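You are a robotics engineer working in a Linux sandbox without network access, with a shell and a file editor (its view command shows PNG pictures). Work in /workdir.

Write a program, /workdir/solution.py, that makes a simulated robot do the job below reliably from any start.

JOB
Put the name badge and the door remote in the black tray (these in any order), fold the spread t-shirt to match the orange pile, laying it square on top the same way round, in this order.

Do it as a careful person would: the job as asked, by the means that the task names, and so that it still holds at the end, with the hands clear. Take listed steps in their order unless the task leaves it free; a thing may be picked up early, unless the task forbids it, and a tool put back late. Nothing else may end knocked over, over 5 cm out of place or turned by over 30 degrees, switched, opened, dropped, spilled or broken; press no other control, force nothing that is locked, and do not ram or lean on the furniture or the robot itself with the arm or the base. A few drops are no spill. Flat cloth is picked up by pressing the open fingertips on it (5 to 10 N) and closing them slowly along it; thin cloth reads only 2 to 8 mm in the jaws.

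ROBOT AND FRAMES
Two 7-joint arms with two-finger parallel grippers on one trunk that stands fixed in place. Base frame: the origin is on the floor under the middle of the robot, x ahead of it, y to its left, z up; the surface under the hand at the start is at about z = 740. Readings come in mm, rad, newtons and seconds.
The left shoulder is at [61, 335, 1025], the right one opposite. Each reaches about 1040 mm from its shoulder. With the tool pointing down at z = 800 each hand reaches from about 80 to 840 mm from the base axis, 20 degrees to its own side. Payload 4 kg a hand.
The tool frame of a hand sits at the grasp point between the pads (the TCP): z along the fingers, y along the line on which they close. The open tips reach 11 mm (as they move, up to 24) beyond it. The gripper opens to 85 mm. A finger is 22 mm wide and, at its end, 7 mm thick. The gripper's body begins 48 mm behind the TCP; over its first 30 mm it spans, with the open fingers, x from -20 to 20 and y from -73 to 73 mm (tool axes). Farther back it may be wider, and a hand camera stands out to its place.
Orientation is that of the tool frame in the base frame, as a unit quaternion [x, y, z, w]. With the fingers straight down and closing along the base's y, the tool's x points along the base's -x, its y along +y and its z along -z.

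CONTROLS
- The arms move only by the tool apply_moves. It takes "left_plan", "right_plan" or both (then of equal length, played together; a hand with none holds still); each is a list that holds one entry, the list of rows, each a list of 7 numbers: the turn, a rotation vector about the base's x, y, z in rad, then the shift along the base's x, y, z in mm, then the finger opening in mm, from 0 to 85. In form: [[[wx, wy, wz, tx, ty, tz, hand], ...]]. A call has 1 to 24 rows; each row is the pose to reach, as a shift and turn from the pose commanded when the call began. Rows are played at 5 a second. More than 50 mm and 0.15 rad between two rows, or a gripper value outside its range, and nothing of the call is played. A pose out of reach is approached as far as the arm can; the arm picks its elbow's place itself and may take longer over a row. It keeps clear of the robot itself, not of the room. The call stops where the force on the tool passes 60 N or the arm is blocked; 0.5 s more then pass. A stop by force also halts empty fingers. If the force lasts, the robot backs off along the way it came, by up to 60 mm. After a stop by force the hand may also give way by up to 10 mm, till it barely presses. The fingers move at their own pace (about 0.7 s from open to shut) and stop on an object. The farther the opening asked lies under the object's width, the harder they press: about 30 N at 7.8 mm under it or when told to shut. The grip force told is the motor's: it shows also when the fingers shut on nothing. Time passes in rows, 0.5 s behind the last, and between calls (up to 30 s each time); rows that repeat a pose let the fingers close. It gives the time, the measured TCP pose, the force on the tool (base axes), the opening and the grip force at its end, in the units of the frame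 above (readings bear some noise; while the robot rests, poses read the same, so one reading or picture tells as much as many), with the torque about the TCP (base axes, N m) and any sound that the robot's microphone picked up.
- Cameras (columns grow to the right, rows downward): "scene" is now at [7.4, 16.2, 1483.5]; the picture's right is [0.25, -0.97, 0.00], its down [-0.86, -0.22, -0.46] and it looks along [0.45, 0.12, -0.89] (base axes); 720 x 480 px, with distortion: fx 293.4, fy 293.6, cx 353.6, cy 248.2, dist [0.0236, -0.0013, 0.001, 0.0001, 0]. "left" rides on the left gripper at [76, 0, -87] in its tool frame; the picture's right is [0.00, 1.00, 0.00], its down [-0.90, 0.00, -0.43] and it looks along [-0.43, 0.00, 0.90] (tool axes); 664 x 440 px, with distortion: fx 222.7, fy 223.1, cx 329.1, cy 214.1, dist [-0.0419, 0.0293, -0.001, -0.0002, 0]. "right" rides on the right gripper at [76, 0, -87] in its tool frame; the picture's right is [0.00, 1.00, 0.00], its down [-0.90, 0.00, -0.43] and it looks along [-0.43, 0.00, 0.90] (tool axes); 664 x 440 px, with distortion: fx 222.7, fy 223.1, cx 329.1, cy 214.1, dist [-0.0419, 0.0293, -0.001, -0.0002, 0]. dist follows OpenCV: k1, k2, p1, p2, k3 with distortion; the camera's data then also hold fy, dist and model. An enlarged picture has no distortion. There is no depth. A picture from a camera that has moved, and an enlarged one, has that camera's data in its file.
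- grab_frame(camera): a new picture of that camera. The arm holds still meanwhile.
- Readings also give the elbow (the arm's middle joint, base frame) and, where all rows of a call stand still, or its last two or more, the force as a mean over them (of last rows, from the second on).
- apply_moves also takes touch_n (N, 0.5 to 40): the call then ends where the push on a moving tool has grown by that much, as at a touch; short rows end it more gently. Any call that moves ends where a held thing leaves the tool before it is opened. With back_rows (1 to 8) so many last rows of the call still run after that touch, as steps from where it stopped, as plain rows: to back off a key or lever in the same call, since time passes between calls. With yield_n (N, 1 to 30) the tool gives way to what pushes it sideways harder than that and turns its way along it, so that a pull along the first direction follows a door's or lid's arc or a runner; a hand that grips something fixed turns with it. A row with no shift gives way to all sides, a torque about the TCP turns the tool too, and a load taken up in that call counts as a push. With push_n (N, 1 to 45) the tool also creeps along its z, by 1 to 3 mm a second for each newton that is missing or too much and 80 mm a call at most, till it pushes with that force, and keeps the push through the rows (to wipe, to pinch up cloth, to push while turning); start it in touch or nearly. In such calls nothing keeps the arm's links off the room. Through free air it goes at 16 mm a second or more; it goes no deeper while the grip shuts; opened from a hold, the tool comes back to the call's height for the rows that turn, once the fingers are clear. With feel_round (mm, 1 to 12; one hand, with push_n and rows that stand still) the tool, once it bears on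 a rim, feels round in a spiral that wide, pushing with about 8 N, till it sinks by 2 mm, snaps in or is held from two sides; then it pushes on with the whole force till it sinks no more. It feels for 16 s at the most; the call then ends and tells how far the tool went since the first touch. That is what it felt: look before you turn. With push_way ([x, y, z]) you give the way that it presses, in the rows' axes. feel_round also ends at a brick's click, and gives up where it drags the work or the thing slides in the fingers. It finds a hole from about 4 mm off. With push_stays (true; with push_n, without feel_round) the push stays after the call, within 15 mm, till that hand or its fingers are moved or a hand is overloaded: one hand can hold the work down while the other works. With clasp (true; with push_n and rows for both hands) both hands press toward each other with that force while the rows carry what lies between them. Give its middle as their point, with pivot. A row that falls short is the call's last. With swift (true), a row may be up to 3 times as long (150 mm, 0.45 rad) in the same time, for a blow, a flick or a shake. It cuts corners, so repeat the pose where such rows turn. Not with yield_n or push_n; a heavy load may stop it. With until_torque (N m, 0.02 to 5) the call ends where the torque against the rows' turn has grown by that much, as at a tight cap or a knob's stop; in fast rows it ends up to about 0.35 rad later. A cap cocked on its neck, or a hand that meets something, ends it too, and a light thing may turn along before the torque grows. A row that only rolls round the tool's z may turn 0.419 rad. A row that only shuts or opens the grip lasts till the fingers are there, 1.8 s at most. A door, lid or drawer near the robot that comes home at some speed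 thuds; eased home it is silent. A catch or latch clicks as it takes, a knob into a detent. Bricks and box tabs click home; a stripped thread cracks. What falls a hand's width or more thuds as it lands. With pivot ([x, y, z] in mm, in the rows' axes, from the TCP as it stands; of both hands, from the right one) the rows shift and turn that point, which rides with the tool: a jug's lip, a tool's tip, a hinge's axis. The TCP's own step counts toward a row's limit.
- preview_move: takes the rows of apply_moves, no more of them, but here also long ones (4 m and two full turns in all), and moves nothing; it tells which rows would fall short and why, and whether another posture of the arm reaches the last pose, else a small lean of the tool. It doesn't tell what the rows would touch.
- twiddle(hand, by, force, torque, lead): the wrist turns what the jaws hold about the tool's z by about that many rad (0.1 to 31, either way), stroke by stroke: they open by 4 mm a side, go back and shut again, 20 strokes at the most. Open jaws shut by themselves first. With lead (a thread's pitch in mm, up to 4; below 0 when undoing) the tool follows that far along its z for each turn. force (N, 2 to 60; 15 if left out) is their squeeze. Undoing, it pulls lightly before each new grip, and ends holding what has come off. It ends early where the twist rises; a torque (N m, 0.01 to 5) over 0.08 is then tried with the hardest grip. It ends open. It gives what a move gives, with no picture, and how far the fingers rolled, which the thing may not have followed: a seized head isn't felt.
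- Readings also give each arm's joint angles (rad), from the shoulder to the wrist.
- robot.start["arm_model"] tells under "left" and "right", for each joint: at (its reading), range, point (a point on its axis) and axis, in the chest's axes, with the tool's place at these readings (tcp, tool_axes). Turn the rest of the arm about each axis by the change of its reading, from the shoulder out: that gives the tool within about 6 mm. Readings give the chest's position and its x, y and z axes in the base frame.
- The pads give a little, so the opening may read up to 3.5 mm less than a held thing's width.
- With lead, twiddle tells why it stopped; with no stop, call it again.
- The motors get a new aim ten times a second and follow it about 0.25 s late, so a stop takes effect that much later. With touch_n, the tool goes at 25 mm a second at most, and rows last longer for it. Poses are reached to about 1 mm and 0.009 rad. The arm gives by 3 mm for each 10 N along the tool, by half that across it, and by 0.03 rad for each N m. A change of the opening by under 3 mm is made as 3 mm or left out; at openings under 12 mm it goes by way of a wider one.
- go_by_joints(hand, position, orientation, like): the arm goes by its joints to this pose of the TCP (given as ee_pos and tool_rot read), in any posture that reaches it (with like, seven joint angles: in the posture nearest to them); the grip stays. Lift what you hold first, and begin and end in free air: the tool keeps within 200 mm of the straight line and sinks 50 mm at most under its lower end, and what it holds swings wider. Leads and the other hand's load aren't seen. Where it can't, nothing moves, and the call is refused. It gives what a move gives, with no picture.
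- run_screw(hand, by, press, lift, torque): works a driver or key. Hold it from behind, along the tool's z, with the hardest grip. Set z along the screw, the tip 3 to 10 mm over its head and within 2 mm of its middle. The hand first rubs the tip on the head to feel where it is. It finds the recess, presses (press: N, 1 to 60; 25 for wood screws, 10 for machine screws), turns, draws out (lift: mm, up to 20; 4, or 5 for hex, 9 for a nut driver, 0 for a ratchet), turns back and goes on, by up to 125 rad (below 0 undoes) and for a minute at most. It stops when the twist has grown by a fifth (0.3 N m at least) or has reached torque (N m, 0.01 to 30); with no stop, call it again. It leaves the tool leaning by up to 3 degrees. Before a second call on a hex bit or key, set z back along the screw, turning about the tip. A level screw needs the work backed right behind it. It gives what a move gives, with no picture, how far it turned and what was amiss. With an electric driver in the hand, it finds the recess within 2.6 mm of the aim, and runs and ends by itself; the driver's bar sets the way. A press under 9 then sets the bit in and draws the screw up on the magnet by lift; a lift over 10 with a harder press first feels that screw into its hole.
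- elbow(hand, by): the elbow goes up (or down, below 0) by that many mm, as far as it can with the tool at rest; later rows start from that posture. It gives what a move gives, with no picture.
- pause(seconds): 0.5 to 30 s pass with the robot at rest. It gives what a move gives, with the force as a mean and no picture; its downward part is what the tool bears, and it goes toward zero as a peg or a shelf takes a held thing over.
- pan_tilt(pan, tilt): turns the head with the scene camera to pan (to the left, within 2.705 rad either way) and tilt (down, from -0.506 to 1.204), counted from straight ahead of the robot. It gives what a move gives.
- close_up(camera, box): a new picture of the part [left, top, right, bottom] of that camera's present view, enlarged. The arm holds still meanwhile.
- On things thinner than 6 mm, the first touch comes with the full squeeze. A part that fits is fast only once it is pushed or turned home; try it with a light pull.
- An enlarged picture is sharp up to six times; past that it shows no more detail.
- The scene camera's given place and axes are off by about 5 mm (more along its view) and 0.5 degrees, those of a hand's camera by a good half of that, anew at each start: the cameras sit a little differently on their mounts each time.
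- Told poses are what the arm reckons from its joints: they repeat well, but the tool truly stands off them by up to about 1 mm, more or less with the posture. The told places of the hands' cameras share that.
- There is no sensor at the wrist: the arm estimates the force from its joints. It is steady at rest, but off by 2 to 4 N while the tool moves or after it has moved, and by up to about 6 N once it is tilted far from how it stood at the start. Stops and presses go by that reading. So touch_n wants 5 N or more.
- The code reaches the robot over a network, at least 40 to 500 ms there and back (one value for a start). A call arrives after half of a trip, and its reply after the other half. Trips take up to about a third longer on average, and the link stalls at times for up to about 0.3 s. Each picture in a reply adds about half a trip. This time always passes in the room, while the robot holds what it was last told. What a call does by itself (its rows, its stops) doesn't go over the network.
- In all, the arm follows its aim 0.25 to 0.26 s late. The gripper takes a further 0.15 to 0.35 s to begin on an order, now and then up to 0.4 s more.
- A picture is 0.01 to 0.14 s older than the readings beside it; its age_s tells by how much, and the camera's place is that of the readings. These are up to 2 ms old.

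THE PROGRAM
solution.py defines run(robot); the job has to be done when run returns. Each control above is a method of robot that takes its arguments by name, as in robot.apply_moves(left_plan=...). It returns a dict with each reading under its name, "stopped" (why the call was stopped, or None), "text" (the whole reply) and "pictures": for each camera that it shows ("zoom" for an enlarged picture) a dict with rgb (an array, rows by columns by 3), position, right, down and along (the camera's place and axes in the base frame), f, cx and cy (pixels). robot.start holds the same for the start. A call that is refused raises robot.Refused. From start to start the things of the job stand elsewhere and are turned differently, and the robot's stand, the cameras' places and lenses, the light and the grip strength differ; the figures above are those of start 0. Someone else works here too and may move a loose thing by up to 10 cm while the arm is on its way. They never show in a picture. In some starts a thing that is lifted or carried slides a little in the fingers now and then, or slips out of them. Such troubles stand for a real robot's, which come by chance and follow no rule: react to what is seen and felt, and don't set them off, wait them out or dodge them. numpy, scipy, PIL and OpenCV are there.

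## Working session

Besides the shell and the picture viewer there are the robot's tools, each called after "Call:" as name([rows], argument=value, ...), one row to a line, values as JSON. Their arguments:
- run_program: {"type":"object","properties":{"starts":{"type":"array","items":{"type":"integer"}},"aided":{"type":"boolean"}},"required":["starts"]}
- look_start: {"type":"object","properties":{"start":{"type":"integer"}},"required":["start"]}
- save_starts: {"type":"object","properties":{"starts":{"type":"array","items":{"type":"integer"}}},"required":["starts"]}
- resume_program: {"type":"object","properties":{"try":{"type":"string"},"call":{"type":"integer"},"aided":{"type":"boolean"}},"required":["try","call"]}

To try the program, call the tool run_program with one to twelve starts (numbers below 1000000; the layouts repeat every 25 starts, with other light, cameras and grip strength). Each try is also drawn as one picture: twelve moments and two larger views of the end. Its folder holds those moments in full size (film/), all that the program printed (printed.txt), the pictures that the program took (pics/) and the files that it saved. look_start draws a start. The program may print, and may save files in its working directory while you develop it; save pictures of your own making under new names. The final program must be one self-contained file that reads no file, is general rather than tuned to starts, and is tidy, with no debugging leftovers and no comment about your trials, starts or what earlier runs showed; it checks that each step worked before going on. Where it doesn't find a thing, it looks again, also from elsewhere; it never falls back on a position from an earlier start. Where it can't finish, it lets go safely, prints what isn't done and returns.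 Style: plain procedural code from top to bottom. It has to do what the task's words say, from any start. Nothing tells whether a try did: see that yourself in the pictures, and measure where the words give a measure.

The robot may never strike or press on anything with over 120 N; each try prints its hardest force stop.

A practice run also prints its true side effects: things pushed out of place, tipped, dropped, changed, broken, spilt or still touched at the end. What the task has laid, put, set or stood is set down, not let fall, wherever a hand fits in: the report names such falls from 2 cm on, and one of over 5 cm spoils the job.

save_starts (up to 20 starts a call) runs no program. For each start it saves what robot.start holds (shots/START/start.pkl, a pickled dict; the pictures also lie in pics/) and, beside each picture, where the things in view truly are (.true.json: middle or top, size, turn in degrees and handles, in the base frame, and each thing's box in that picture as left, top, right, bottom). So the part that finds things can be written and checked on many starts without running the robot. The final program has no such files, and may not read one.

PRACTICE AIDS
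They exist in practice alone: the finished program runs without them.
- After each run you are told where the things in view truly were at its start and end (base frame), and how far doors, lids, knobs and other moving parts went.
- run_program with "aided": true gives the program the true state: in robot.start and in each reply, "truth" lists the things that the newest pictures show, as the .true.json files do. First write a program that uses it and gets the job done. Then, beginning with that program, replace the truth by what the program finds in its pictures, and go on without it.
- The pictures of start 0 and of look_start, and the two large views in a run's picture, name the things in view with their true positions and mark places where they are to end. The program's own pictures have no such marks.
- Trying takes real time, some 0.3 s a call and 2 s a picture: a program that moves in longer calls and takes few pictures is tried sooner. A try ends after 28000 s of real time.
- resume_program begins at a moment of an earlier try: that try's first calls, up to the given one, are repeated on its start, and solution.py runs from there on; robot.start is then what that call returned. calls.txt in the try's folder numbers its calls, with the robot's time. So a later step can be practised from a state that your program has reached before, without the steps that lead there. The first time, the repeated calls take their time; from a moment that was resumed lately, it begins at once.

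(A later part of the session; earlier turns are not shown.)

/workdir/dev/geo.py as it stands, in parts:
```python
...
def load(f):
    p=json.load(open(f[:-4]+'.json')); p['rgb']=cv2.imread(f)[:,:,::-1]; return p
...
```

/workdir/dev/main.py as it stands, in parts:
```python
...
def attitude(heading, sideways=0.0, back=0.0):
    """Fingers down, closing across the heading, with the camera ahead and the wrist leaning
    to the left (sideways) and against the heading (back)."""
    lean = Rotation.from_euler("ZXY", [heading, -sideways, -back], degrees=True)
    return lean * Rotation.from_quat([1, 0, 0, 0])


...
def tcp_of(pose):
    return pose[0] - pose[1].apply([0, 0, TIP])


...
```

```bash
cd /workdir; for s in 6 8; do echo == $s; awk '/see_shirt/{f=1} f' runs/012_start$s/log.txt | cut -c1-230 | sed 's/ g [0-9.]* F/ F/' | grep -v "^[0-9]* play [0-9]* *$" | tail -n 62; done
```

```text
== 6
       r tip [ 630. -190. 1040.] goal [ 630. -190. 1041.] w 84.8 F [0.4, 0.0, 0.3] el [ 231. -310. 1409.] q [0.14, 0.43, -0.23, 1.34, 0.24, 1.07, -0.42]
96 see_pile (406,-326) h0.0 363x292 top 771
       l tip [ 485.  200. 1047.] goal [ 484.  200. 1047.] w 85.2 F [1.4, 0.1, 0.8] el [ 127.  307. 1440.] q [0.41, 0.17, 0.08, 1.62, 0.06, 1.15, -0.36] 
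       r tip [ 340. -300. 1056.] goal [ 338. -300. 1055.] w 84.8 F [1.1, 1.1, 2.1] el [   7. -331. 1442.] q [-0.08, -0.12, -0.16, 1.87, -0.01, 1.32, -0.09]
       l tip [ 337.  200. 1054.] goal [ 338.  200. 1055.] w 85.2 F [0.3, 0.2, 0.0] el [  42.  345. 1445.] q [0.47, -0.06, 0.0, 1.82, 0.03, 1.32, -0.47]
       l tip [ 484.  200. 1047.] goal [ 484.  200. 1047.] w 85.2 F [1.2, -1.3, 1.9] el [ 129.  307. 1439.] q [0.4, 0.17, 0.06, 1.61, 0.06, 1.16, -0.36]
       l tip [ 630.  200. 1040.] goal [ 630.  200. 1041.] w 85.2 F [0.5, 0.4, 0.9] el [ 215.  282. 1413.] q [0.34, 0.4, 0.09, 1.37, 0.06, 1.03, -0.29]
113 see_shirt (590,190) h91.7 702x494
       l tip [811. 182. 750.] goal [811. 181. 750.] w 45.2 F [1.2, 0.1, -0.1] el [ 416.  230. 1225.] q [0.29, 1.07, 0.11, 1.08, 0.04, 0.58, -0.31] 
       r tip [369. 168. 749.] goal [369. 168. 750.] w 44.8 F [0.8, 2.3, -0.5] el [ 299.  -79. 1264.] q [0.83, 0.97, -0.37, 1.29, 0.37, 0.95, -1.24]
120 play 4 {'push_n': 7, 'push_way': [0, 0, -1]}  
       l tip [813. 181. 744.] goal [811. 182. 750.] w 45.6 F [0.3, -1.5, 5.8] el [ 417.  227. 1222.] q [0.3, 1.08, 0.12, 1.09, 0.04, 0.56, -0.32] 
       r tip [369. 168. 741.] goal [369. 168. 749.] w 44.8 F [0.4, -0.3, 3.5] el [ 300.  -76. 1259.] q [0.83, 0.99, -0.36, 1.29, 0.38, 0.93, -1.24]
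129 play 8 {'push_n': 7, 'push_way': [0, 0, -1]}  
       l tip [814. 182. 747.] goal [813. 181. 744.] w 4.4 F [1.2, 0.6, 7.2] el [ 417.  231. 1224.] q [0.28, 1.08, 0.11, 1.09, 0.04, 0.55, -0.31] 
       r tip [369. 169. 743.] goal [369. 168. 741.] w 5.2 F [0.0, 1.1, 7.1] el [ 298.  -75. 1261.] q [0.84, 0.98, -0.36, 1.29, 0.38, 0.93, -1.24]
129 pinch True
       l tip [ 781.  309. 1088.] goal [ 783.  310. 1095.] w 4.0 F [2.9, -1.1, 1.3] el [ 279.  318. 1384.] q [0.08, 0.55, 0.05, 1.09, 0.02, 0.9, -0.08] 
       r tip [ 341.  295. 1091.] goal [ 341.  297. 1095.] w 4.8 F [1.0, 0.4, -0.2] el [ 245. -167. 1366.] q [0.75, 0.64, -0.58, 0.98, 0.12, 1.13, -1.14]
       l tip [ 785. -106.  753.] goal [ 785. -104.  752.] w 4.4 F [2.2, -1.0, 3.2] el [ 350.   49. 1144.] q [0.78, 1.28, 0.33, 0.71, 0.14, 0.72, -0.87] 
       r tip [ 344. -117.  753.] goal [ 344. -117.  752.] w 4.8 F [0.4, 2.7, 1.4] el [ 281. -236. 1370.] q [0.43, 0.61, -0.3, 2.15, 0.42, 0.44, -1.03]
       l tip [ 785. -105.  753.] goal [ 785. -106.  753.] w 40.4 F [2.5, -2.1, 2.1] el [ 350.   50. 1145.] q [0.78, 1.28, 0.33, 0.72, 0.14, 0.71, -0.87] 
       r tip [ 344. -117.  752.] goal [ 344. -117.  753.] w 40.0 F [0.4, 0.4, -1.0] el [ 282. -234. 1369.] q [0.43, 0.62, -0.29, 2.15, 0.42, 0.43, -1.03]
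       l tip [ 785. -105.  902.] goal [ 785. -105.  903.] w 40.4 F [1.7, -1.5, 0.2] el [ 340.   74. 1207.] q [0.76, 1.12, 0.3, 0.57, 0.13, 0.99, -0.76] 
       r tip [ 343. -118.  903.] goal [ 344. -117.  902.] w 40.0 F [-1.5, 2.4, 1.2] el [ 181. -307. 1427.] q [0.23, 0.3, -0.52, 1.97, 0.19, 0.91, -0.83]
143 TRUTH halved {'name': 'orange t-shirt', 'centre': [567.0, 35.0, 746.0], 'corners': [[310.0, 185.0, 742.0], [324.0, -125.0, 752.0], [809.0, -110.0, 747.0], [863.0, 120.0, 744.0]], 'top_z': 767.0, 'own_corners': [[310.0, 185.0, 
       l tip [ 485.  198. 1046.] goal [ 484.  200. 1047.] w 85.2 F [0.7, 0.7, 1.0] el [ 126.  298. 1439.] q [0.52, 0.17, 0.2, 1.62, 0.05, 1.15, -0.35] 
       r tip [ 339. -300. 1054.] goal [ 338. -300. 1055.] w 85.2 F [-0.9, -0.6, 0.4] el [   8. -326. 1442.] q [-0.18, -0.12, -0.25, 1.87, -0.02, 1.32, -0.06]
       l tip [ 338.  201. 1056.] goal [ 338.  200. 1055.] w 85.2 F [1.7, 0.2, -0.9] el [  40.  350. 1445.] q [0.59, -0.07, 0.12, 1.82, 0.04, 1.32, -0.48]
       l tip [ 483.  200. 1047.] goal [ 484.  200. 1047.] w 85.2 F [0.1, -0.6, 1.3] el [ 126.  300. 1439.] q [0.5, 0.17, 0.18, 1.62, 0.04, 1.17, -0.34]
       l tip [ 631.  201. 1039.] goal [ 630.  200. 1041.] w 85.2 F [1.8, -1.1, 0.5] el [ 215.  266. 1411.] q [0.43, 0.4, 0.24, 1.36, -0.02, 1.04, -0.22]
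154 see_shirt (562,53) h92.1 370x491
       l tip [409. 158. 756.] goal [410. 158. 756.] w 75.2 F [0.3, -0.4, -0.1] el [ 253.  167. 1361.] q [0.72, 0.64, 0.37, 2.05, -0.44, 0.53, -1.64] 
       r tip [ 420. -118.  756.] goal [ 420. -118.  756.] w 75.2 F [0.4, 1.4, 0.2] el [ 326. -271. 1346.] q [0.24, 0.71, -0.42, 1.93, 0.49, 0.6, 0.62]
160 play 4 {'push_n': 7, 'push_way': [0, 0, -1]}  
       l tip [409. 158. 745.] goal [409. 158. 756.] w 75.2 F [-0.6, 0.4, 0.8] el [ 262.  165. 1355.] q [0.71, 0.66, 0.35, 2.06, -0.45, 0.5, -1.62] 
       r tip [ 420. -118.  746.] goal [ 420. -118.  756.] w 75.2 F [-1.3, -0.8, 1.5] el [ 331. -266. 1340.] q [0.25, 0.73, -0.41, 1.94, 0.5, 0.58, 0.61]
173 play 14 {'push_n': 7, 'push_way': [0, 0, -1]}  
       l tip [410. 158. 745.] goal [409. 158. 745.] w 6.4 F [-0.7, -1.6, 7.2] el [ 262.  166. 1355.] q [0.7, 0.66, 0.35, 2.06, -0.46, 0.49, -1.61] 
       r tip [ 421. -117.  746.] goal [ 420. -118.  746.] w 6.8 F [-3.1, 0.7, 6.5] el [ 331. -266. 1340.] q [0.25, 0.73, -0.41, 1.94, 0.5, 0.58, 0.61]
173 pinch True
       l tip [501. 162. 947.] goal [500. 162. 950.] w 6.4 F [1.1, -1.5, -0.3] el [ 169.  216. 1415.] q [0.84, 0.38, 0.59, 1.72, -0.18, 0.95, -1.82] 
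       r tip [ 510. -115.  947.] goal [ 510. -114.  950.] w 6.4 F [0.2, 1.1, -1.1] el [ 239. -332. 1406.] q [0.02, 0.45, -0.6, 1.65, 0.32, 0.95, 0.9]
       l tip [ 568.  164. 1226.] goal [ 568.  164. 1226.] w 6.4 F [1.8, -3.4, 1.6] el [  69.  326. 1446.] q [1.16, 0.01, 0.6, 1.52, 0.5, 0.98, -2.31] 
       r tip [ 578. -112. 1226.] goal [ 578. -112. 1226.] w 6.4 F [-0.4, 2.9, -1.4] el [  88. -348. 1444.] q [-0.36, 0.09, -0.72, 1.44, -0.13, 0.88, 1.45]
       l tip [ 548.  -83. 1226.] goal [ 549.  -84. 1226.] w 6.4 F [-0.4, -1.1, -1.2] el [ 142.  254. 1430.] q [0.8, 0.26, 0.46, 1.28, -0.74, 1.02, -0.35] 
       r tip [ 273.  -85. 1226.] goal [ 273.  -84. 1226.] w 6.0 F [1.5, 3.5, -0.2] el [ -97. -144. 1369.] q [-0.91, -0.6, -1.24, 1.22, -0.12, 1.81, -0.32]
       l tip [ 534. -140. 1220.] goal [ 519. -430. 1130.] w 6.4 F [2.0, -1.5, -1.2] el [ 143.  238. 1427.] q [0.89, 0.29, 0.44, 1.29, -0.74, 0.92, -0.42] 
       r tip [ 260. -130. 1221.] goal [ 243. -430. 1130.] w 6.0 F [1.7, 1.1, 0.4] el [-116. -160. 1367.] q [-0.8, -0.61, -1.07, 1.33, -0.11, 1.79, -0.23]
201 play 11 {'touch_n': 8}  
       l tip [ 534. -139.  877.] goal [ 534. -140.  748.] w 6.0 F [0.2, -1.3, 0.0] el [ 256.  150. 1351.] q [0.76, 0.68, 0.26, 1.9, -2.03, 0.59, 1.07] 
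       r tip [ 260. -130.  888.] goal [ 260. -130.  749.] w 6.0 F [1.8, 1.2, 0.1] el [-121. -116. 1339.] q [-0.91, -0.71, -1.72, 2.17, -0.24, 0.84, -0.63]
       l tip [ 534. -139.  877.] goal [ 534. -139.  877.] w 45.2 F [1.2, -1.6, 0.3] el [ 256.  150. 1351.] q [0.76, 0.68, 0.26, 1.9, -2.02, 0.59, 1.07] 
       r tip [ 260. -130.  888.] goal [ 260. -130.  888.] w 45.2 F [1.1, 1.2, 0.6] el [-122. -116. 1339.] q [-0.91, -0.71, -1.72, 2.17, -0.24, 0.84, -0.63]
       l tip [ 534. -139.  960.] goal [ 534. -139.  960.] w 45.2 F [2.2, -0.3, -1.0] el [ 219.  194. 1390.] q [0.74, 0.52, 0.21, 1.83, -1.63, 0.49, 0.67] 
       r tip [ 260. -129.  960.] goal [ 260. -130.  960.] w 45.2 F [0.4, 0.8, -0.1] el [-128. -162. 1362.] q [-0.78, -0.63, -1.53, 2.05, -0.12, 1.06, -0.64]
       l tip [ 484.  200. 1047.] goal [ 484.  200. 1047.] w 85.2 F [0.1, -1.1, 0.2] el [ 110.  245. 1434.] q [1.13, 0.22, 0.99, 1.64, -0.17, 1.17, -0.12] 
       r tip [ 368. -331. 1052.] goal [ 369. -330. 1053.] w 85.2 F [-2.0, 1.7, 0.8] el [  27. -314. 1444.] q [-0.61, -0.08, -0.54, 1.83, -0.05, 1.27, 0.08]
       r tip [ 331. -330. 1150.] goal [ 330. -330. 1150.] w 85.2 F [-0.4, 0.8, 0.5] el [  -4. -293. 1439.] q [-0.61, -0.17, -0.47, 1.58, -0.09, 1.64, 0.14]
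       l tip [400. -20. 860.] goal [400. -20. 860.] w 85.2 F [1.1, 0.0, 0.0] el [ 395.  198. 1243.] q [0.39, 1.02, 0.42, 2.2, -1.72, 1.66, -0.02]
       l tip [399. 101. 999.] goal [ 400.  100. 1000.] w 85.2 F [0.1, 0.5, -0.8] el [ 119.  247. 1433.] q [1.04, 0.23, 1.04, 1.94, -0.79, 1.2, -1.25]
217 TRUTH end {'name': 'orange t-shirt', 'centre': [417.0, -136.0, 775.0], 'corners': [[269.0, -183.0, 758.0], [587.0, -196.0, 776.0], [590.0, -115.0, 758.0], [270.0, -78.0, 778.0]], 'top_z': 840.0, 'own_corners': [[573.0, -99.0, 
== 8
       r tip [ 483. -190. 1046.] goal [ 484. -190. 1047.] w 84.9 F [-1.0, -0.7, 1.4] el [ 131. -312. 1439.] q [0.32, 0.18, -0.07, 1.61, 0.1, 1.16, -0.41]
       r tip [ 631. -190. 1041.] goal [ 630. -190. 1041.] w 84.9 F [0.0, 0.5, 1.7] el [ 225. -289. 1410.] q [0.28, 0.42, -0.03, 1.33, 0.13, 1.06, -0.35]
110 see_pile (403,-329) h0.4 363x291 top 770
       l tip [ 484.  200. 1047.] goal [ 484.  200. 1047.] w 85.2 F [1.7, 1.4, 0.4] el [ 128.  309. 1440.] q [0.37, 0.17, 0.03, 1.62, 0.07, 1.16, -0.36] 
       r tip [ 337. -300. 1055.] goal [ 338. -300. 1055.] w 84.9 F [0.1, 0.0, 1.5] el [   5. -342. 1442.] q [0.12, -0.13, 0.01, 1.88, 0.01, 1.32, -0.12]
       l tip [ 338.  200. 1054.] goal [ 338.  200. 1055.] w 85.2 F [1.7, 0.7, -0.6] el [  41.  345. 1445.] q [0.43, -0.06, -0.04, 1.82, 0.03, 1.32, -0.48]
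       l tip [ 485.  200. 1047.] goal [ 484.  200. 1047.] w 85.2 F [1.0, -0.8, -1.4] el [ 131.  309. 1439.] q [0.36, 0.18, 0.02, 1.61, 0.07, 1.17, -0.36]
       l tip [ 630.  200. 1040.] goal [ 630.  200. 1041.] w 85.2 F [1.0, 2.2, -2.8] el [ 216.  280. 1412.] q [0.34, 0.4, 0.1, 1.37, 0.06, 1.03, -0.28]
127 see_shirt (591,186) h91.7 699x493
       l tip [811. 175. 750.] goal [812. 175. 750.] w 45.3 F [2.3, 1.7, -0.7] el [ 414.  223. 1226.] q [0.31, 1.07, 0.13, 1.09, 0.03, 0.56, -0.33] 
       r tip [372. 163. 750.] goal [371. 162. 750.] w 44.7 F [-0.2, -0.1, 1.2] el [ 276.  -68. 1273.] q [0.9, 0.94, -0.2, 1.3, 0.21, 0.92, -1.12]
135 play 4 {'push_n': 7, 'push_way': [0, 0, -1]}  
       l tip [813. 175. 745.] goal [811. 175. 750.] w 45.6 F [-1.3, 1.6, 5.9] el [ 416.  222. 1222.] q [0.31, 1.08, 0.13, 1.09, 0.03, 0.55, -0.33] 
       r tip [372. 162. 744.] goal [372. 163. 750.] w 44.7 F [0.1, -1.1, 1.7] el [ 277.  -66. 1270.] q [0.9, 0.95, -0.2, 1.31, 0.21, 0.91, -1.12]
144 play 8 {'push_n': 7, 'push_way': [0, 0, -1]}  
       l tip [814. 172. 748.] goal [813. 175. 745.] w 4.8 F [-0.7, -0.7, 7.0] el [ 416.  222. 1222.] q [0.31, 1.08, 0.12, 1.08, 0.03, 0.56, -0.33] 
       r tip [373. 164. 744.] goal [372. 162. 744.] w 5.1 F [1.0, 0.8, 6.9] el [ 277.  -66. 1270.] q [0.9, 0.95, -0.2, 1.31, 0.21, 0.89, -1.12]
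144 pinch True
       l tip [ 781.  306. 1083.] goal [ 784.  304. 1092.] w 3.3 F [1.6, 0.9, -1.2] el [ 280.  317. 1383.] q [0.08, 0.55, 0.06, 1.11, 0.02, 0.88, -0.08] 
       r tip [ 343.  289. 1087.] goal [ 344.  291. 1092.] w 4.5 F [1.2, 0.5, -1.1] el [ 224. -163. 1375.] q [0.82, 0.6, -0.37, 1.01, -0.05, 1.12, -1.05]
       l tip [ 785. -108.  752.] goal [ 786. -107.  752.] w 3.3 F [0.0, 1.5, 0.3] el [ 349.   47. 1141.] q [0.79, 1.28, 0.34, 0.7, 0.14, 0.72, -0.88] 
       r tip [ 345. -119.  753.] goal [ 346. -120.  752.] w 4.5 F [2.5, 0.7, 2.5] el [ 267. -217. 1373.] q [0.52, 0.6, -0.15, 2.15, 0.22, 0.41, -0.82]
       l tip [ 785. -107.  751.] goal [ 785. -108.  752.] w 39.9 F [0.4, 0.2, -1.6] el [ 349.   47. 1141.] q [0.79, 1.28, 0.34, 0.71, 0.14, 0.72, -0.88] 
       r tip [ 345. -120.  753.] goal [ 345. -119.  753.] w 40.5 F [0.1, -0.9, 1.3] el [ 266. -217. 1374.] q [0.52, 0.6, -0.15, 2.15, 0.22, 0.41, -0.82]
       l tip [ 786. -107.  901.] goal [ 785. -107.  901.] w 40.5 F [0.6, 1.7, -1.7] el [ 340.   71. 1202.] q [0.76, 1.13, 0.31, 0.55, 0.13, 1.0, -0.77] 
       r tip [ 345. -120.  902.] goal [ 345. -120.  903.] w 40.5 F [-0.4, 0.5, 0.6] el [ 165. -287. 1430.] q [0.44, 0.28, -0.25, 1.98, 0.09, 0.9, -0.7]
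160 TRUTH halved {'name': 'orange t-shirt', 'centre': [565.0, 42.0, 746.0], 'corners': [[260.0, 120.0, 753.0], [321.0, -124.0, 758.0], [805.0, -110.0, 753.0], [809.0, 195.0, 742.0]], 'top_z': 765.0, 'own_corners': [[338.0, 171.0, 
       l tip [ 483.  199. 1046.] goal [ 484.  200. 1047.] w 84.9 F [1.5, 0.6, -0.7] el [ 122.  301. 1440.] q [0.52, 0.16, 0.2, 1.63, 0.04, 1.15, -0.33] 
       r tip [ 339. -300. 1055.] goal [ 338. -300. 1055.] w 85.2 F [0.6, -0.2, 0.1] el [   7. -341. 1442.] q [0.1, -0.13, 0.0, 1.88, 0.0, 1.32, -0.1]
       l tip [ 339.  201. 1055.] goal [ 338.  200. 1055.] w 84.9 F [1.0, -0.1, -1.0] el [  43.  348. 1445.] q [0.59, -0.06, 0.12, 1.82, 0.04, 1.32, -0.47]
       l tip [ 484.  200. 1047.] goal [ 484.  200. 1047.] w 84.9 F [0.3, 0.4, -0.6] el [ 127.  300. 1439.] q [0.49, 0.17, 0.18, 1.61, 0.04, 1.17, -0.33]
       l tip [ 630.  200. 1040.] goal [ 630.  200. 1041.] w 84.9 F [0.9, 1.8, -2.0] el [ 213.  265. 1411.] q [0.43, 0.4, 0.24, 1.37, -0.02, 1.04, -0.22]
172 see_shirt (562,58) h91.8 370x490
       l tip [412. 164. 757.] goal [411. 164. 756.] w 74.7 F [-0.7, 0.5, -0.9] el [ 254.  170. 1362.] q [0.71, 0.64, 0.38, 2.05, -0.44, 0.53, -1.62] 
       r tip [ 420. -112.  756.] goal [ 420. -112.  756.] w 75.3 F [0.3, 0.1, 1.3] el [ 306. -236. 1353.] q [0.39, 0.68, -0.22, 1.93, 0.27, 0.56, 0.8]
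180 play 4 {'push_n': 7, 'push_way': [0, 0, -1]}  
       l tip [411. 164. 744.] goal [412. 164. 757.] w 74.7 F [-0.2, 1.0, -0.5] el [ 265.  167. 1354.] q [0.7, 0.67, 0.35, 2.06, -0.46, 0.49, -1.61] 
       r tip [ 420. -112.  746.] goal [ 420. -112.  756.] w 75.3 F [0.8, 0.3, 0.6] el [ 311. -232. 1348.] q [0.39, 0.7, -0.22, 1.94, 0.28, 0.54, 0.8]
193 play 14 {'push_n': 7, 'push_way': [0, 0, -1]}  
       l tip [413. 163. 746.] goal [411. 164. 744.] w 8.4 F [0.6, 0.8, 7.1] el [ 264.  168. 1355.] q [0.69, 0.66, 0.35, 2.06, -0.46, 0.5, -1.6] 
       r tip [ 420. -111.  746.] goal [ 420. -112.  746.] w 8.1 F [-0.7, 0.8, 6.9] el [ 312. -233. 1348.] q [0.39, 0.7, -0.22, 1.94, 0.28, 0.53, 0.8]
193 pinch True
       l tip [500. 168. 947.] goal [501. 167. 950.] w 8.4 F [-0.1, -0.9, -1.5] el [ 169.  219. 1416.] q [0.84, 0.37, 0.6, 1.73, -0.18, 0.95, -1.8] 
       r tip [ 509. -110.  948.] goal [ 510. -109.  950.] w 8.1 F [-1.3, 2.2, 0.6] el [ 223. -302. 1412.] q [0.21, 0.41, -0.34, 1.64, 0.18, 0.92, 1.0]
       l tip [ 568.  168. 1225.] goal [ 569.  169. 1225.] w 8.1 F [1.4, 0.6, -0.4] el [  67.  329. 1446.] q [1.14, 0.0, 0.6, 1.52, 0.48, 0.97, -2.29] 
       r tip [ 577. -106. 1224.] goal [ 577. -107. 1225.] w 7.5 F [-0.6, 2.4, 0.0] el [  86. -337. 1445.] q [-0.06, 0.07, -0.4, 1.45, -0.16, 0.88, 1.46]
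206 play 14  stopped in row 1 (right hand): the arm was blocked (upper arm on something outside); the commanded pose is now the measured one 
       l tip [ 568.  169. 1224.] goal [ 545.  -86. 1225.] w 8.1 F [2.0, 0.0, -0.7] el [  67.  329. 1446.] q [1.14, 0.0, 0.6, 1.53, 0.48, 0.97, -2.29] 
       r tip [ 571. -101. 1231.] goal [ 269.  -88. 1225.] w 7.5 F [-0.2, 0.5, 0.2] el [ 148. -434. 1423.] q [-0.78, 0.34, -1.6, 1.43, 0.56, 0.96, 0.93]
226 play 11 {'touch_n': 8} stopped in row 11 (left hand): the force on the tool changed by as much as was asked; the commanded pose now lies on the row's line, as far along as the tool got 
       l tip [569. 168. 773.] goal [568. 169. 748.] w 8.1 F [1.1, 0.6, 5.2] el [ 212.   11. 1253.] q [1.15, 0.99, 0.85, 2.31, 0.22, -0.6, -2.63] 
       r tip [ 571. -100.  773.] goal [ 571. -101.  755.] w 7.5 F [0.5, 2.2, 0.7] el [ 302. -132. 1307.] q [0.7, 0.83, 0.48, 2.27, 0.49, -0.79, 0.73]
       l tip [568. 168. 773.] goal [569. 168. 773.] w 45.3 F [0.7, 1.5, 2.9] el [ 212.   11. 1254.] q [1.15, 0.98, 0.85, 2.31, 0.22, -0.6, -2.63] 
       r tip [ 571. -101.  773.] goal [ 571. -100.  773.] w 45.6 F [0.0, -0.7, 0.2] el [ 302. -133. 1307.] q [0.7, 0.83, 0.48, 2.27, 0.49, -0.79, 0.73]
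       l tip [568. 169. 957.] goal [568. 168. 960.] w 44.7 F [1.3, 1.5, 0.2] el [ 108.  171. 1412.] q [1.33, 0.39, 1.02, 2.18, 0.4, 0.03, -2.47] 
       r tip [ 571. -100.  961.] goal [ 571. -101.  960.] w 45.6 F [-0.8, 1.2, 0.2] el [ 174. -305. 1429.] q [0.26, 0.28, -0.12, 2.12, 1.23, -0.07, 0.13]
       l tip [ 484.  200. 1047.] goal [ 484.  200. 1047.] w 84.9 F [-0.2, 0.5, -1.8] el [ 130.  320. 1440.] q [0.22, 0.17, -0.15, 1.62, 0.11, 1.15, -0.4] 
       r tip [ 369. -331. 1052.] goal [ 369. -330. 1053.] w 85.2 F [1.9, -0.7, -0.1] el [  27. -307. 1444.] q [-0.8, -0.08, -0.7, 1.83, -0.07, 1.28, 0.11]
       r tip [ 330. -330. 1150.] goal [ 330. -330. 1150.] w 85.2 F [1.1, -0.3, 0.8] el [ 1.000e+00 -2.730e+02  1.437e+03] q [-0.85, -0.19, -0.64, 1.58, -0.12, 1.65, 0.2]
       l tip [400. -20. 860.] goal [400. -20. 860.] w 84.9 F [1.2, 1.7, -1.9] el [ 399.  557. 1129.] q [-0.57, 1.33, -0.95, 2.16, -1.41, 0.39, -0.0]
       l tip [ 400.   99. 1000.] goal [ 400.  100. 1000.] w 84.9 F [2.8, 0.3, -0.2] el [ 132.  330. 1439.] q [0.07, 0.18, -0.13, 1.9, -0.58, 1.04, -1.48]
246 TRUTH end {'name': 'orange t-shirt', 'centre': [568.0, 46.0, 765.0], 'corners': [[491.0, 213.0, 760.0], [487.0, -105.0, 773.0], [646.0, -95.0, 746.0], [641.0, 222.0, 742.0]], 'top_z': 821.0, 'own_corners': [[565.0, 187.0, 763.
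```

```bash
cd /workdir; for s in 9; do echo == $s; awk '/see_shirt/{f=1} f' runs/012_start$s/log.txt | cut -c1-230 | sed 's/ g [0-9.]* F/ F/' | grep -v "^[0-9]* play [0-9]* *$" | tail -n 50; done; grep -E "see_(shirt|pile)|TRUTH" runs/012_start*/log.txt | cut -c1-400
```

```text
== 9
       r tip [ 344.  296. 1092.] goal [ 345.  298. 1096.] w 4.4 F [1.0, -1.3, 0.8] el [ 268. -171. 1354.] q [0.68, 0.68, -0.77, 0.96, 0.29, 1.15, -1.23]
       l tip [ 790. -104.  754.] goal [ 789. -104.  752.] w 4.0 F [1.4, 3.9, 3.8] el [ 354.   51. 1138.] q [0.78, 1.29, 0.33, 0.67, 0.14, 0.75, -0.87] 
       r tip [ 348. -117.  753.] goal [ 347. -117.  752.] w 4.4 F [0.0, 1.8, 1.1] el [ 303. -262. 1361.] q [0.3, 0.65, -0.46, 2.13, 0.61, 0.48, -1.19]
       l tip [ 789. -104.  752.] goal [ 790. -104.  754.] w 40.0 F [0.2, -1.6, -0.1] el [ 353.   50. 1137.] q [0.78, 1.3, 0.33, 0.67, 0.14, 0.75, -0.87] 
       r tip [ 347. -117.  752.] goal [ 348. -117.  753.] w 40.4 F [-0.8, 1.4, 0.7] el [ 303. -261. 1361.] q [0.3, 0.65, -0.46, 2.14, 0.61, 0.48, -1.2]
       l tip [ 789. -103.  902.] goal [ 789. -104.  902.] w 40.0 F [0.5, 0.9, -0.1] el [ 345.   73. 1198.] q [0.75, 1.14, 0.3, 0.52, 0.13, 1.03, -0.76] 
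       r tip [ 347. -118.  903.] goal [ 347. -117.  902.] w 40.4 F [0.7, 1.7, 0.9] el [ 205. -329. 1420.] q [0.05, 0.36, -0.75, 1.96, 0.3, 0.93, -0.92]
134 TRUTH halved {'name': 'orange t-shirt', 'centre': [566.0, 34.0, 746.0], 'corners': [[313.0, 185.0, 742.0], [328.0, -124.0, 762.0], [861.0, -50.0, 745.0], [853.0, 128.0, 749.0]], 'top_z': 769.0, 'own_corners': [[313.0, 185.0, 7
       l tip [ 485.  199. 1046.] goal [ 484.  200. 1047.] w 85.2 F [1.5, 0.7, 0.1] el [ 125.  300. 1439.] q [0.52, 0.17, 0.2, 1.62, 0.04, 1.15, -0.33] 
       r tip [ 338. -300. 1054.] goal [ 338. -300. 1055.] w 85.2 F [-0.7, 1.2, 0.1] el [   6. -310. 1442.] q [-0.47, -0.13, -0.5, 1.86, -0.05, 1.33, -0.02]
       l tip [ 338.  200. 1055.] goal [ 338.  200. 1055.] w 85.2 F [2.4, 0.7, 1.4] el [  41.  349. 1445.] q [0.59, -0.06, 0.11, 1.82, 0.04, 1.31, -0.48]
       l tip [ 483.  200. 1047.] goal [ 484.  200. 1047.] w 85.2 F [2.2, 0.0, 0.7] el [ 125.  301. 1439.] q [0.49, 0.17, 0.17, 1.62, 0.04, 1.17, -0.34]
       l tip [ 630.  200. 1040.] goal [ 630.  200. 1041.] w 85.2 F [-0.6, 1.3, 1.1] el [ 215.  266. 1411.] q [0.43, 0.41, 0.24, 1.36, -0.02, 1.04, -0.22]
144 see_shirt (564,51) h92.0 368x495
       l tip [412. 155. 756.] goal [412. 156. 756.] w 75.2 F [1.5, 1.3, 0.0] el [ 253.  165. 1360.] q [0.73, 0.64, 0.38, 2.04, -0.44, 0.53, -1.64] 
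       r tip [ 421. -118.  757.] goal [ 422. -118.  756.] w 75.2 F [-0.8, 0.5, -0.9] el [ 347. -303. 1331.] q [0.12, 0.76, -0.61, 1.92, 0.68, 0.68, 0.46]
151 play 4 {'push_n': 7, 'push_way': [0, 0, -1]}  
       l tip [412. 156. 748.] goal [412. 155. 756.] w 75.2 F [0.8, 1.0, -0.5] el [ 260.  164. 1356.] q [0.72, 0.66, 0.36, 2.05, -0.45, 0.51, -1.63] 
       r tip [ 422. -117.  744.] goal [ 421. -118.  757.] w 75.2 F [-0.8, 1.3, 2.7] el [ 353. -298. 1325.] q [0.13, 0.78, -0.59, 1.93, 0.7, 0.65, 0.45]
162 play 14 {'push_n': 7, 'push_way': [0, 0, -1]}  
       l tip [413. 155. 746.] goal [412. 156. 748.] w 9.6 F [3.2, 0.3, 6.7] el [ 263.  165. 1355.] q [0.7, 0.66, 0.35, 2.05, -0.46, 0.5, -1.62] 
       r tip [ 422. -117.  746.] goal [ 422. -117.  744.] w 6.8 F [-0.7, 0.2, 7.2] el [ 352. -297. 1326.] q [0.13, 0.78, -0.59, 1.93, 0.7, 0.64, 0.44]
162 pinch True
       l tip [501. 160. 946.] goal [502. 159. 950.] w 9.2 F [2.2, 0.3, -1.0] el [ 170.  214. 1414.] q [0.85, 0.38, 0.59, 1.72, -0.18, 0.95, -1.82] 
       r tip [ 510. -116.  947.] goal [ 511. -115.  950.] w 6.4 F [1.0, 1.8, -2.0] el [ 260. -357. 1394.] q [-0.1, 0.51, -0.81, 1.63, 0.46, 1.0, 0.77]
       l tip [ 570.  160. 1228.] goal [ 570.  161. 1228.] w 8.8 F [1.8, 0.8, -0.6] el [  71.  321. 1445.] q [1.17, 0.02, 0.62, 1.5, 0.48, 0.99, -2.29] 
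       r tip [ 580. -113. 1228.] goal [ 580. -113. 1228.] w 6.4 F [-0.8, 2.2, -2.8] el [ 107. -380. 1440.] q [-0.68, 0.18, -1.17, 1.42, 0.09, 0.89, 1.29]
       l tip [ 548.  -89. 1228.] goal [ 549.  -89. 1228.] w 8.4 F [-0.1, -1.0, -0.8] el [ 144.  251. 1430.] q [0.81, 0.27, 0.46, 1.26, -0.74, 1.03, -0.36] 
       r tip [ 276.  -89. 1228.] goal [ 275.  -90. 1228.] w 6.4 F [1.3, -0.7, -3.2] el [ -99. -144. 1367.] q [-0.9, -0.61, -1.22, 1.23, -0.11, 1.8, -0.31]
       l tip [ 519. -437. 1125.] goal [ 519. -436. 1126.] w 8.4 F [-0.7, -0.3, -1.8] el [ 202.   41. 1295.] q [1.13, 0.87, 0.49, 0.66, -0.69, 0.8, -0.88] 
       r tip [ 245. -437. 1127.] goal [ 245. -436. 1126.] w 6.4 F [1.2, 2.0, 0.4] el [ -66. -255. 1419.] q [-0.58, -0.35, -0.42, 1.85, 0.27, 1.54, 0.18]
       l tip [ 519. -332.  920.] goal [ 519. -332.  920.] w 8.4 F [1.9, 1.2, -0.3] el [ 258.   96. 1314.] q [0.88, 0.81, 0.05, 1.31, -0.91, 0.36, -0.22] 
       r tip [ 244. -332.  920.] goal [ 245. -332.  920.] w 6.4 F [1.6, 0.4, 0.5] el [ 182. -366. 1426.] q [-0.22, 0.32, -1.16, 2.29, 0.6, 1.31, -1.34]
       l tip [ 520. -219.  799.] goal [ 519. -220.  798.] w 8.4 F [0.5, -0.8, -1.4] el [ 357.  177. 1281.] q [0.49, 0.92, -0.35, 1.56, -0.97, 0.18, 0.23] 
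       r tip [ 246. -219.  798.] goal [ 245. -220.  798.] w 6.4 F [-2.0, 0.2, 2.8] el [ 346. -207. 1308.] q [0.43, 0.84, -0.86, 2.14, 0.8, 1.26, -1.89]
       l tip [ 519. -220.  798.] goal [ 520. -219.  799.] w 40.4 F [0.8, -0.5, 0.4] el [ 357.  176. 1281.] q [0.5, 0.92, -0.35, 1.56, -0.97, 0.18, 0.23] 
       r tip [ 245. -219.  798.] goal [ 246. -219.  798.] w 40.4 F [-0.8, 0.6, -0.4] el [ 345. -207. 1309.] q [0.43, 0.84, -0.86, 2.14, 0.8, 1.26, -1.9]
       l tip [ 519. -149.  895.] goal [ 519. -150.  894.] w 40.4 F [2.2, -0.6, -2.4] el [ 293.  222. 1358.] q [0.45, 0.66, -0.21, 1.68, -0.94, 0.4, 0.16] 
       r tip [ 246. -150.  894.] goal [ 245. -150.  894.] w 40.4 F [-2.1, 0.9, -0.9] el [ 305. -211. 1346.] q [0.48, 0.72, -0.97, 1.87, 0.61, 1.55, -1.74]
       l tip [ 520. -149.  974.] goal [ 519. -149.  975.] w 40.4 F [0.8, -0.4, -1.3] el [ 245.  222. 1387.] q [0.55, 0.53, -0.05, 1.58, -0.79, 0.6, -0.08] 
       r tip [ 246. -149.  974.] goal [ 246. -150.  974.] w 40.4 F [0.2, 0.2, -0.2] el [ 270. -244. 1379.] q [0.42, 0.58, -1.04, 1.76, 0.52, 1.73, -1.63]
       l tip [ 484.  200. 1047.] goal [ 484.  200. 1047.] w 85.2 F [0.7, 0.7, 0.7] el [ 124.  295. 1439.] q [0.58, 0.17, 0.29, 1.62, 0.01, 1.16, -0.3] 
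       r tip [ 338. -190. 1055.] goal [ 338. -190. 1055.] w 85.2 F [-0.6, 1.9, 1.1] el [  99. -413. 1436.] q [-0.99, 0.23, -1.74, 1.78, 0.28, 1.36, -0.79]
       r tip [ 338. -190. 1055.] goal [ 338. -190. 1055.] w 85.2 F [-1.5, 1.7, 1.7] el [  99. -413. 1436.] q [-0.99, 0.23, -1.73, 1.78, 0.29, 1.36, -0.79]
       r tip [ 485. -189. 1047.] goal [ 484. -190. 1047.] w 85.2 F [-0.2, 0.0, -0.9] el [ 205. -418. 1410.] q [-0.49, 0.43, -1.26, 1.57, 0.56, 1.3, -0.83]
       r tip [ 630. -190. 1040.] goal [ 630. -190. 1041.] w 85.2 F [-1.4, 0.1, -1.4] el [ 290. -409. 1368.] q [-0.3, 0.63, -1.1, 1.32, 0.8, 1.26, -0.79]
197 see_pile (406,-330) h0.7 370x291 top 796
205 play 7  stopped in row 5 (right hand): the arm was blocked; the commanded pose is now the measured one 
       l tip [ 484.  200. 1046.] goal [ 484.  200. 1047.] w 85.2 F [2.8, 0.5, 0.3] el [ 124.  294. 1439.] q [0.58, 0.17, 0.29, 1.62, 0.01, 1.16, -0.31] 
       r tip [ 526. -238. 1047.] goal [ 369. -330. 1053.] w 85.2 F [-1.9, 0.2, 0.0] el [ 196. -439. 1408.] q [-0.62, 0.44, -1.26, 1.58, 0.6, 1.22, -0.71]
runs/012_start6/log.txt:72 see_shirt (589,190) h91.6 696x493
runs/012_start6/log.txt:96 see_pile (406,-326) h0.0 363x292 top 771
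runs/012_start6/log.txt:113 see_shirt (590,190) h91.7 702x494
runs/012_start6/log.txt:143 TRUTH halved {'name': 'orange t-shirt', 'centre': [567.0, 35.0, 746.0], 'corners': [[310.0, 185.0, 742.0], [324.0, -125.0, 752.0], [809.0, -110.0, 747.0], [863.0, 120.0, 744.0]], 'top_z': 767.0, 'own_corners': [[310.0, 185.0, 742.0], [784.0, 163.0, 746.0], [832.0, 81.0, 741.0], [323.0, 111.0, 745.0]], 'lies_open': 0.52, 'neck': [563.0, 214.0, 743.0]}
runs/012_start6/log.txt:154 see_shirt (562,53) h92.1 370x491
runs/012_start6/log.txt:217 TRUTH end {'name': 'orange t-shirt', 'centre': [417.0, -136.0, 775.0], 'corners': [[269.0, -183.0, 758.0], [587.0, -196.0, 776.0], [590.0, -115.0, 758.0], [270.0, -78.0, 778.0]], 'top_z': 840.0, 'own_corners': [[573.0, -99.0, 770.0], [555.0, -120.0, 741.0], [457.0, -161.0, 741.0], [464.0, -113.0, 769.0]], 'lies_open': 0.13, 'neck': [589.0, -135.0, 762.0]}
runs/012_start7/log.txt:77 see_shirt (584,194) h91.8 690x489
runs/012_start7/log.txt:104 see_pile (407,-333) h-0.2 363x291 top 775
runs/012_start7/log.txt:121 see_shirt (587,194) h91.8 702x491
runs/012_start7/log.txt:153 TRUTH halved {'name': 'orange t-shirt', 'centre': [560.0, 39.0, 746.0], 'corners': [[308.0, 186.0, 742.0], [322.0, -120.0, 753.0], [810.0, -112.0, 754.0], [862.0, 125.0, 745.0]], 'top_z': 768.0, 'own_corners': [[308.0, 186.0, 742.0], [788.0, 160.0, 742.0], [813.0, 132.0, 741.0], [323.0, 105.0, 745.0]], 'lies_open': 0.51, 'neck': [550.0, 220.0, 744.0]}
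runs/012_start7/log.txt:163 see_shirt (556,56) h92.6 363x487
runs/012_start7/log.txt:227 TRUTH end {'name': 'orange t-shirt', 'centre': [417.0, -135.0, 775.0], 'corners': [[287.0, -58.0, 821.0], [270.0, -181.0, 763.0], [603.0, -183.0, 753.0], [557.0, -66.0, 742.0]], 'top_z': 838.0, 'own_corners': [[573.0, -122.0, 787.0], [562.0, -118.0, 741.0], [453.0, -159.0, 741.0], [456.0, -114.0, 774.0]], 'lies_open': 0.12, 'neck': [573.0, -159.0, 767.0]}
runs/012_start8/log.txt:82 see_shirt (592,186) h91.7 702x493
runs/012_start8/log.txt:110 see_pile (403,-329) h0.4 363x291 top 770
runs/012_start8/log.txt:127 see_shirt (591,186) h91.7 699x493
runs/012_start8/log.txt:160 TRUTH halved {'name': 'orange t-shirt', 'centre': [565.0, 42.0, 746.0], 'corners': [[260.0, 120.0, 753.0], [321.0, -124.0, 758.0], [805.0, -110.0, 753.0], [809.0, 195.0, 742.0]], 'top_z': 765.0, 'own_corners': [[338.0, 171.0, 741.0], [809.0, 195.0, 742.0], [819.0, 113.0, 741.0], [305.0, 112.0, 741.0]], 'lies_open': 0.52, 'neck': [559.0, 226.0, 742.0]}
runs/012_start8/log.txt:172 see_shirt (562,58) h91.8 370x490
runs/012_start8/log.txt:246 TRUTH end {'name': 'orange t-shirt', 'centre': [568.0, 46.0, 765.0], 'corners': [[491.0, 213.0, 760.0], [487.0, -105.0, 773.0], [646.0, -95.0, 746.0], [641.0, 222.0, 742.0]], 'top_z': 821.0, 'own_corners': [[565.0, 187.0, 763.0], [534.0, 171.0, 742.0], [623.0, 71.0, 741.0], [545.0, 93.0, 760.0]], 'lies_open': 0.17, 'neck': [621.0, 218.0, 751.0]}
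runs/012_start9/log.txt:72 see_shirt (594,192) h91.6 709x495
runs/012_start9/log.txt:92 see_pile (407,-332) h0.0 365x293 top 765
runs/012_start9/log.txt:106 see_shirt (593,192) h91.7 705x494
runs/012_start9/log.txt:134 TRUTH halved {'name': 'orange t-shirt', 'centre': [566.0, 34.0, 746.0], 'corners': [[313.0, 185.0, 742.0], [328.0, -124.0, 762.0], [861.0, -50.0, 745.0], [853.0, 128.0, 749.0]], 'top_z': 769.0, 'own_corners': [[313.0, 185.0, 742.0], [789.0, 183.0, 748.0], [831.0, 71.0, 741.0], [322.0, 108.0, 744.0]], 'lies_open': 0.52, 'neck': [560.0, 211.0, 742.0]}
runs/012_start9/log.txt:144 see_shirt (564,51) h92.0 368x495
runs/012_start9/log.txt:197 see_pile (406,-330) h0.7 370x291 top 796
```

```bash
cd /workdir; cat > dev/ik.py <<'EOF'
import sys,pickle; sys.path.insert(0,'/workdir/dev')
import numpy as np
from scipy.spatial.transform import Rotation as Rot
import main as M
AM=pickle.load(open('/workdir/shots/0/start.pkl','rb'))['arm_model']
C=np.array([0,0,1025.])
def fk(h,q):
    m=AM[h]; R=np.eye(3); t=np.zeros(3); P=[];A=[]
    for i in range(7):
        p=R@m['point'][i]+t; a=R@m['axis'][i]; a/=np.linalg.norm(a); P.append(p+C);A.append(a)
        Ri=Rot.from_rotvec(a*(q[i]-m['at'][i])).as_matrix(); R=Ri@R; t=Ri@(t-p)+p
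    tcp=R@m['tcp']+t+C; Rt=R@np.array(m['tool_axes']).T
    J=np.array([np.r_[np.cross(a,tcp-p)/1000,a] for p,a in zip(P,A)]).T
    return tcp,Rot.from_matrix(Rt),J,P
def solve(h,q,pose,like=None,n=6):
    q=np.array(q,float)
    for _ in range(n):
        p,R,J,P=fk(h,q); e=np.r_[(M.tcp_of(pose)-p)/1000,(pose[1]*R.inv()).as_rotvec()]
        Ji=J.T@np.linalg.inv(J@J.T+1e-5*np.eye(6)); d=Ji@e
        if like is not None: d+=0.3*(np.eye(7)-Ji@J)@(like-q)
        q+=d*min(1,0.3/max(abs(d).max(),1e-9))
    return q
def follow(h,q,poses,each=None):
    out=[]
    for g in poses:
        p,R,_,_=fk(h,q); a=p+R.apply([0,0,23]); rv=(g[1]*R.inv()).as_rotvec(); n=int(max(np.linalg.norm(g[0]-a)/15,np.linalg.norm(rv)/.05))+1
        tr=[]
        for s in np.arange(1,n+1)/n:
            q=solve(h,q,(a+s*(g[0]-a),Rot.from_rotvec(s*rv)*R,0),n=3); P=fk(h,q)[3]
            tr.append((P[3][1],q[5],np.linalg.norm(P[5]-[7,16,1483]),q[3]))
        tr=np.array(tr); out.append(q)
        if each: print('  ',g[0].round(),'q',q.round(2),'E',P[3].round(),'W',P[5].round(),'| min elbow y %.0f max q6 %.2f min head %.0f max q4 %.2f'%(tr[:,0].min(),tr[:,1].max(),tr[:,2].min(),tr[:,3].max()))
    return q
def P(x,y,z,h,a=0,b=0): return np.array([x,y,z],float),M.attitude(h,a,b),0
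if __name__=='__main__':
    print('start6: half [0.02,0.45,-0.6,1.65,0.32,0.95,0.9] up [-0.36,0.09,-0.72,1.44,-0.13,0.88,1.45]')
    follow('right',[0.25,0.73,-0.41,1.94,0.5,0.58,0.61],[P(430,-117,800,92),P(510,-114,950,92,10,5),P(578,-112,1226,92,40,20),P(410,-118,1226,46,30,25),P(273,-84,1226,0,20,25)],1)
    print('e7: half [0.5,0.37,0.07,1.68,-0.05,0.9,1.2] up [0.37,0.05,0.04,1.46,-0.18,0.89,1.45] turned [0.73,0.15,-0.83,1.26,0.63,2.05,-1.26] wall [0.39,-0.35,0.01,2.06,0.52,1.55,-0.38] [0.55,0.11,-0.24,2.32,0.47,1.16,-1.06] [0.82,0.63,-0.26,2.16,0.52,1.0,-1.49]')
    follow('right',[0.61,0.68,0.08,1.95,-0.09,0.51,1.13],[P(427,-112,800,91),P(507,-112,950,91,10,5),P(573,-100,1225,91,40,20),P(381,-119,1225,45,30,25),P(256,-92,1225,1,20,25),P(246,-202,1215,1,20,20),P(246,-432,1089,1,30,5),P(246,-432,1034,1,30,5),P(246,-332,924,1,32,0),P(246,-222,804,1,35,0)],1)
EOF
python3 dev/ik.py
```

```text
start6: half [0.02,0.45,-0.6,1.65,0.32,0.95,0.9] up [-0.36,0.09,-0.72,1.44,-0.13,0.88,1.45]
   [ 430. -117.  800.] q [ 0.19  0.64 -0.49  1.87  0.43  0.73  0.69] E [ 306. -290. 1364.] W [ 430. -117. 1133.] | min elbow y -290 max q6 0.73 min head 565 max q4 1.93
   [ 510. -114.  950.] q [ 0.02  0.44 -0.6   1.64  0.32  0.95  0.9 ] E [ 238. -333. 1406.] W [ 454. -145. 1276.] | min elbow y -333 max q6 0.95 min head 518 max q4 1.86
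   [ 578. -112. 1226.] q [-0.39  0.1  -0.75  1.44 -0.1   0.89  1.43] E [  90. -350. 1444.] W [ 381. -233. 1465.] | min elbow y -354 max q6 0.94 min head 450 max q4 1.64
   [ 410. -118. 1226.] q [-0.51 -0.31 -0.99  1.53  0.08  1.2   0.37] E [ -60. -273. 1424.] W [ 204. -115. 1487.] | min elbow y -344 max q6 1.20 min head 237 max q4 1.56
   [ 273.  -84. 1226.] q [-0.92 -0.62 -1.21  1.22 -0.14  1.81 -0.3 ] E [ -99. -137. 1364.] W [ 133.   19. 1509.] | min elbow y -265 max q6 1.81 min head 128 max q4 1.52
e7: half [0.5,0.37,0.07,1.68,-0.05,0.9,1.2] up [0.37,0.05,0.04,1.46,-0.18,0.89,1.45] turned [0.73,0.15,-0.83,1.26,0.63,2.05,-1.26] wall [0.39,-0.35,0.01,2.06,0.52,1.55,-0.38] [0.55,0.11,-0.24,2.32,0.47,1.16,-1.06] [0.82,0.63,-0.26,2.16,0.52,1.0,-1.49]
   [ 427. -112.  800.] q [ 0.6   0.58  0.09  1.89 -0.08  0.68  1.13] E [ 253. -205. 1377.] W [ 427. -112. 1133.] | min elbow y -205 max q6 0.68 min head 562 max q4 1.94
   [ 507. -112.  950.] q [ 0.53  0.37  0.11  1.67 -0.06  0.91  1.2 ] E [ 194. -258. 1417.] W [ 450. -142. 1276.] | min elbow y -258 max q6 0.91 min head 514 max q4 1.88
   [ 573. -100. 1225.] q [ 0.44  0.05  0.11  1.47 -0.18  0.88  1.44] E [  80. -326. 1445.] W [ 374. -217. 1464.] | min elbow y -326 max q6 0.91 min head 436 max q4 1.67
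   [ 381. -119. 1225.] q [ 0.57 -0.16 -0.4   1.57  0.5   1.36 -0.09] E [   5. -372. 1440.] W [ 175. -112. 1486.] | min elbow y -372 max q6 1.36 min head 211 max q4 1.60
   [ 256.  -92. 1225.] q [ 0.8   0.13 -0.73  1.26  0.61  2.03 -1.23] E [ 100. -299. 1443.] W [ 114.    8. 1508.] | min elbow y -370 max q6 2.03 min head 110 max q4 1.56
   [ 246. -202. 1215.] q [ 0.58 -0.17 -0.52  1.49  0.41  1.9  -0.9 ] E [   2. -376. 1439.] W [ 131.  -97. 1509.] | min elbow y -376 max q6 2.01 min head 114 max q4 1.49
   [ 246. -432. 1089.] q [ 0.46 -0.35  0.05  2.06  0.53  1.56 -0.41] E [ -68. -399. 1420.] W [ 214. -267. 1376.] | min elbow y -403 max q6 1.88 min head 178 max q4 2.06
   [ 246. -432. 1034.] q [ 0.45 -0.32  0.05  2.22  0.54  1.39 -0.51] E [ -55. -392. 1425.] W [ 214. -267. 1321.] | min elbow y -398 max q6 1.52 min head 371 max q4 2.22
   [ 246. -332.  924.] q [ 0.59  0.12 -0.18  2.31  0.46  1.16 -1.04] E [ 103. -308. 1443.] W [ 243. -156. 1206.] | min elbow y -387 max q6 1.37 min head 384 max q4 2.31
   [ 246. -222.  804.] q [ 0.86  0.62 -0.22  2.17  0.5   0.98 -1.47] E [ 224. -149. 1368.] W [ 243.  -31. 1076.] | min elbow y -295 max q6 1.14 min head 406 max q4 2.31
```

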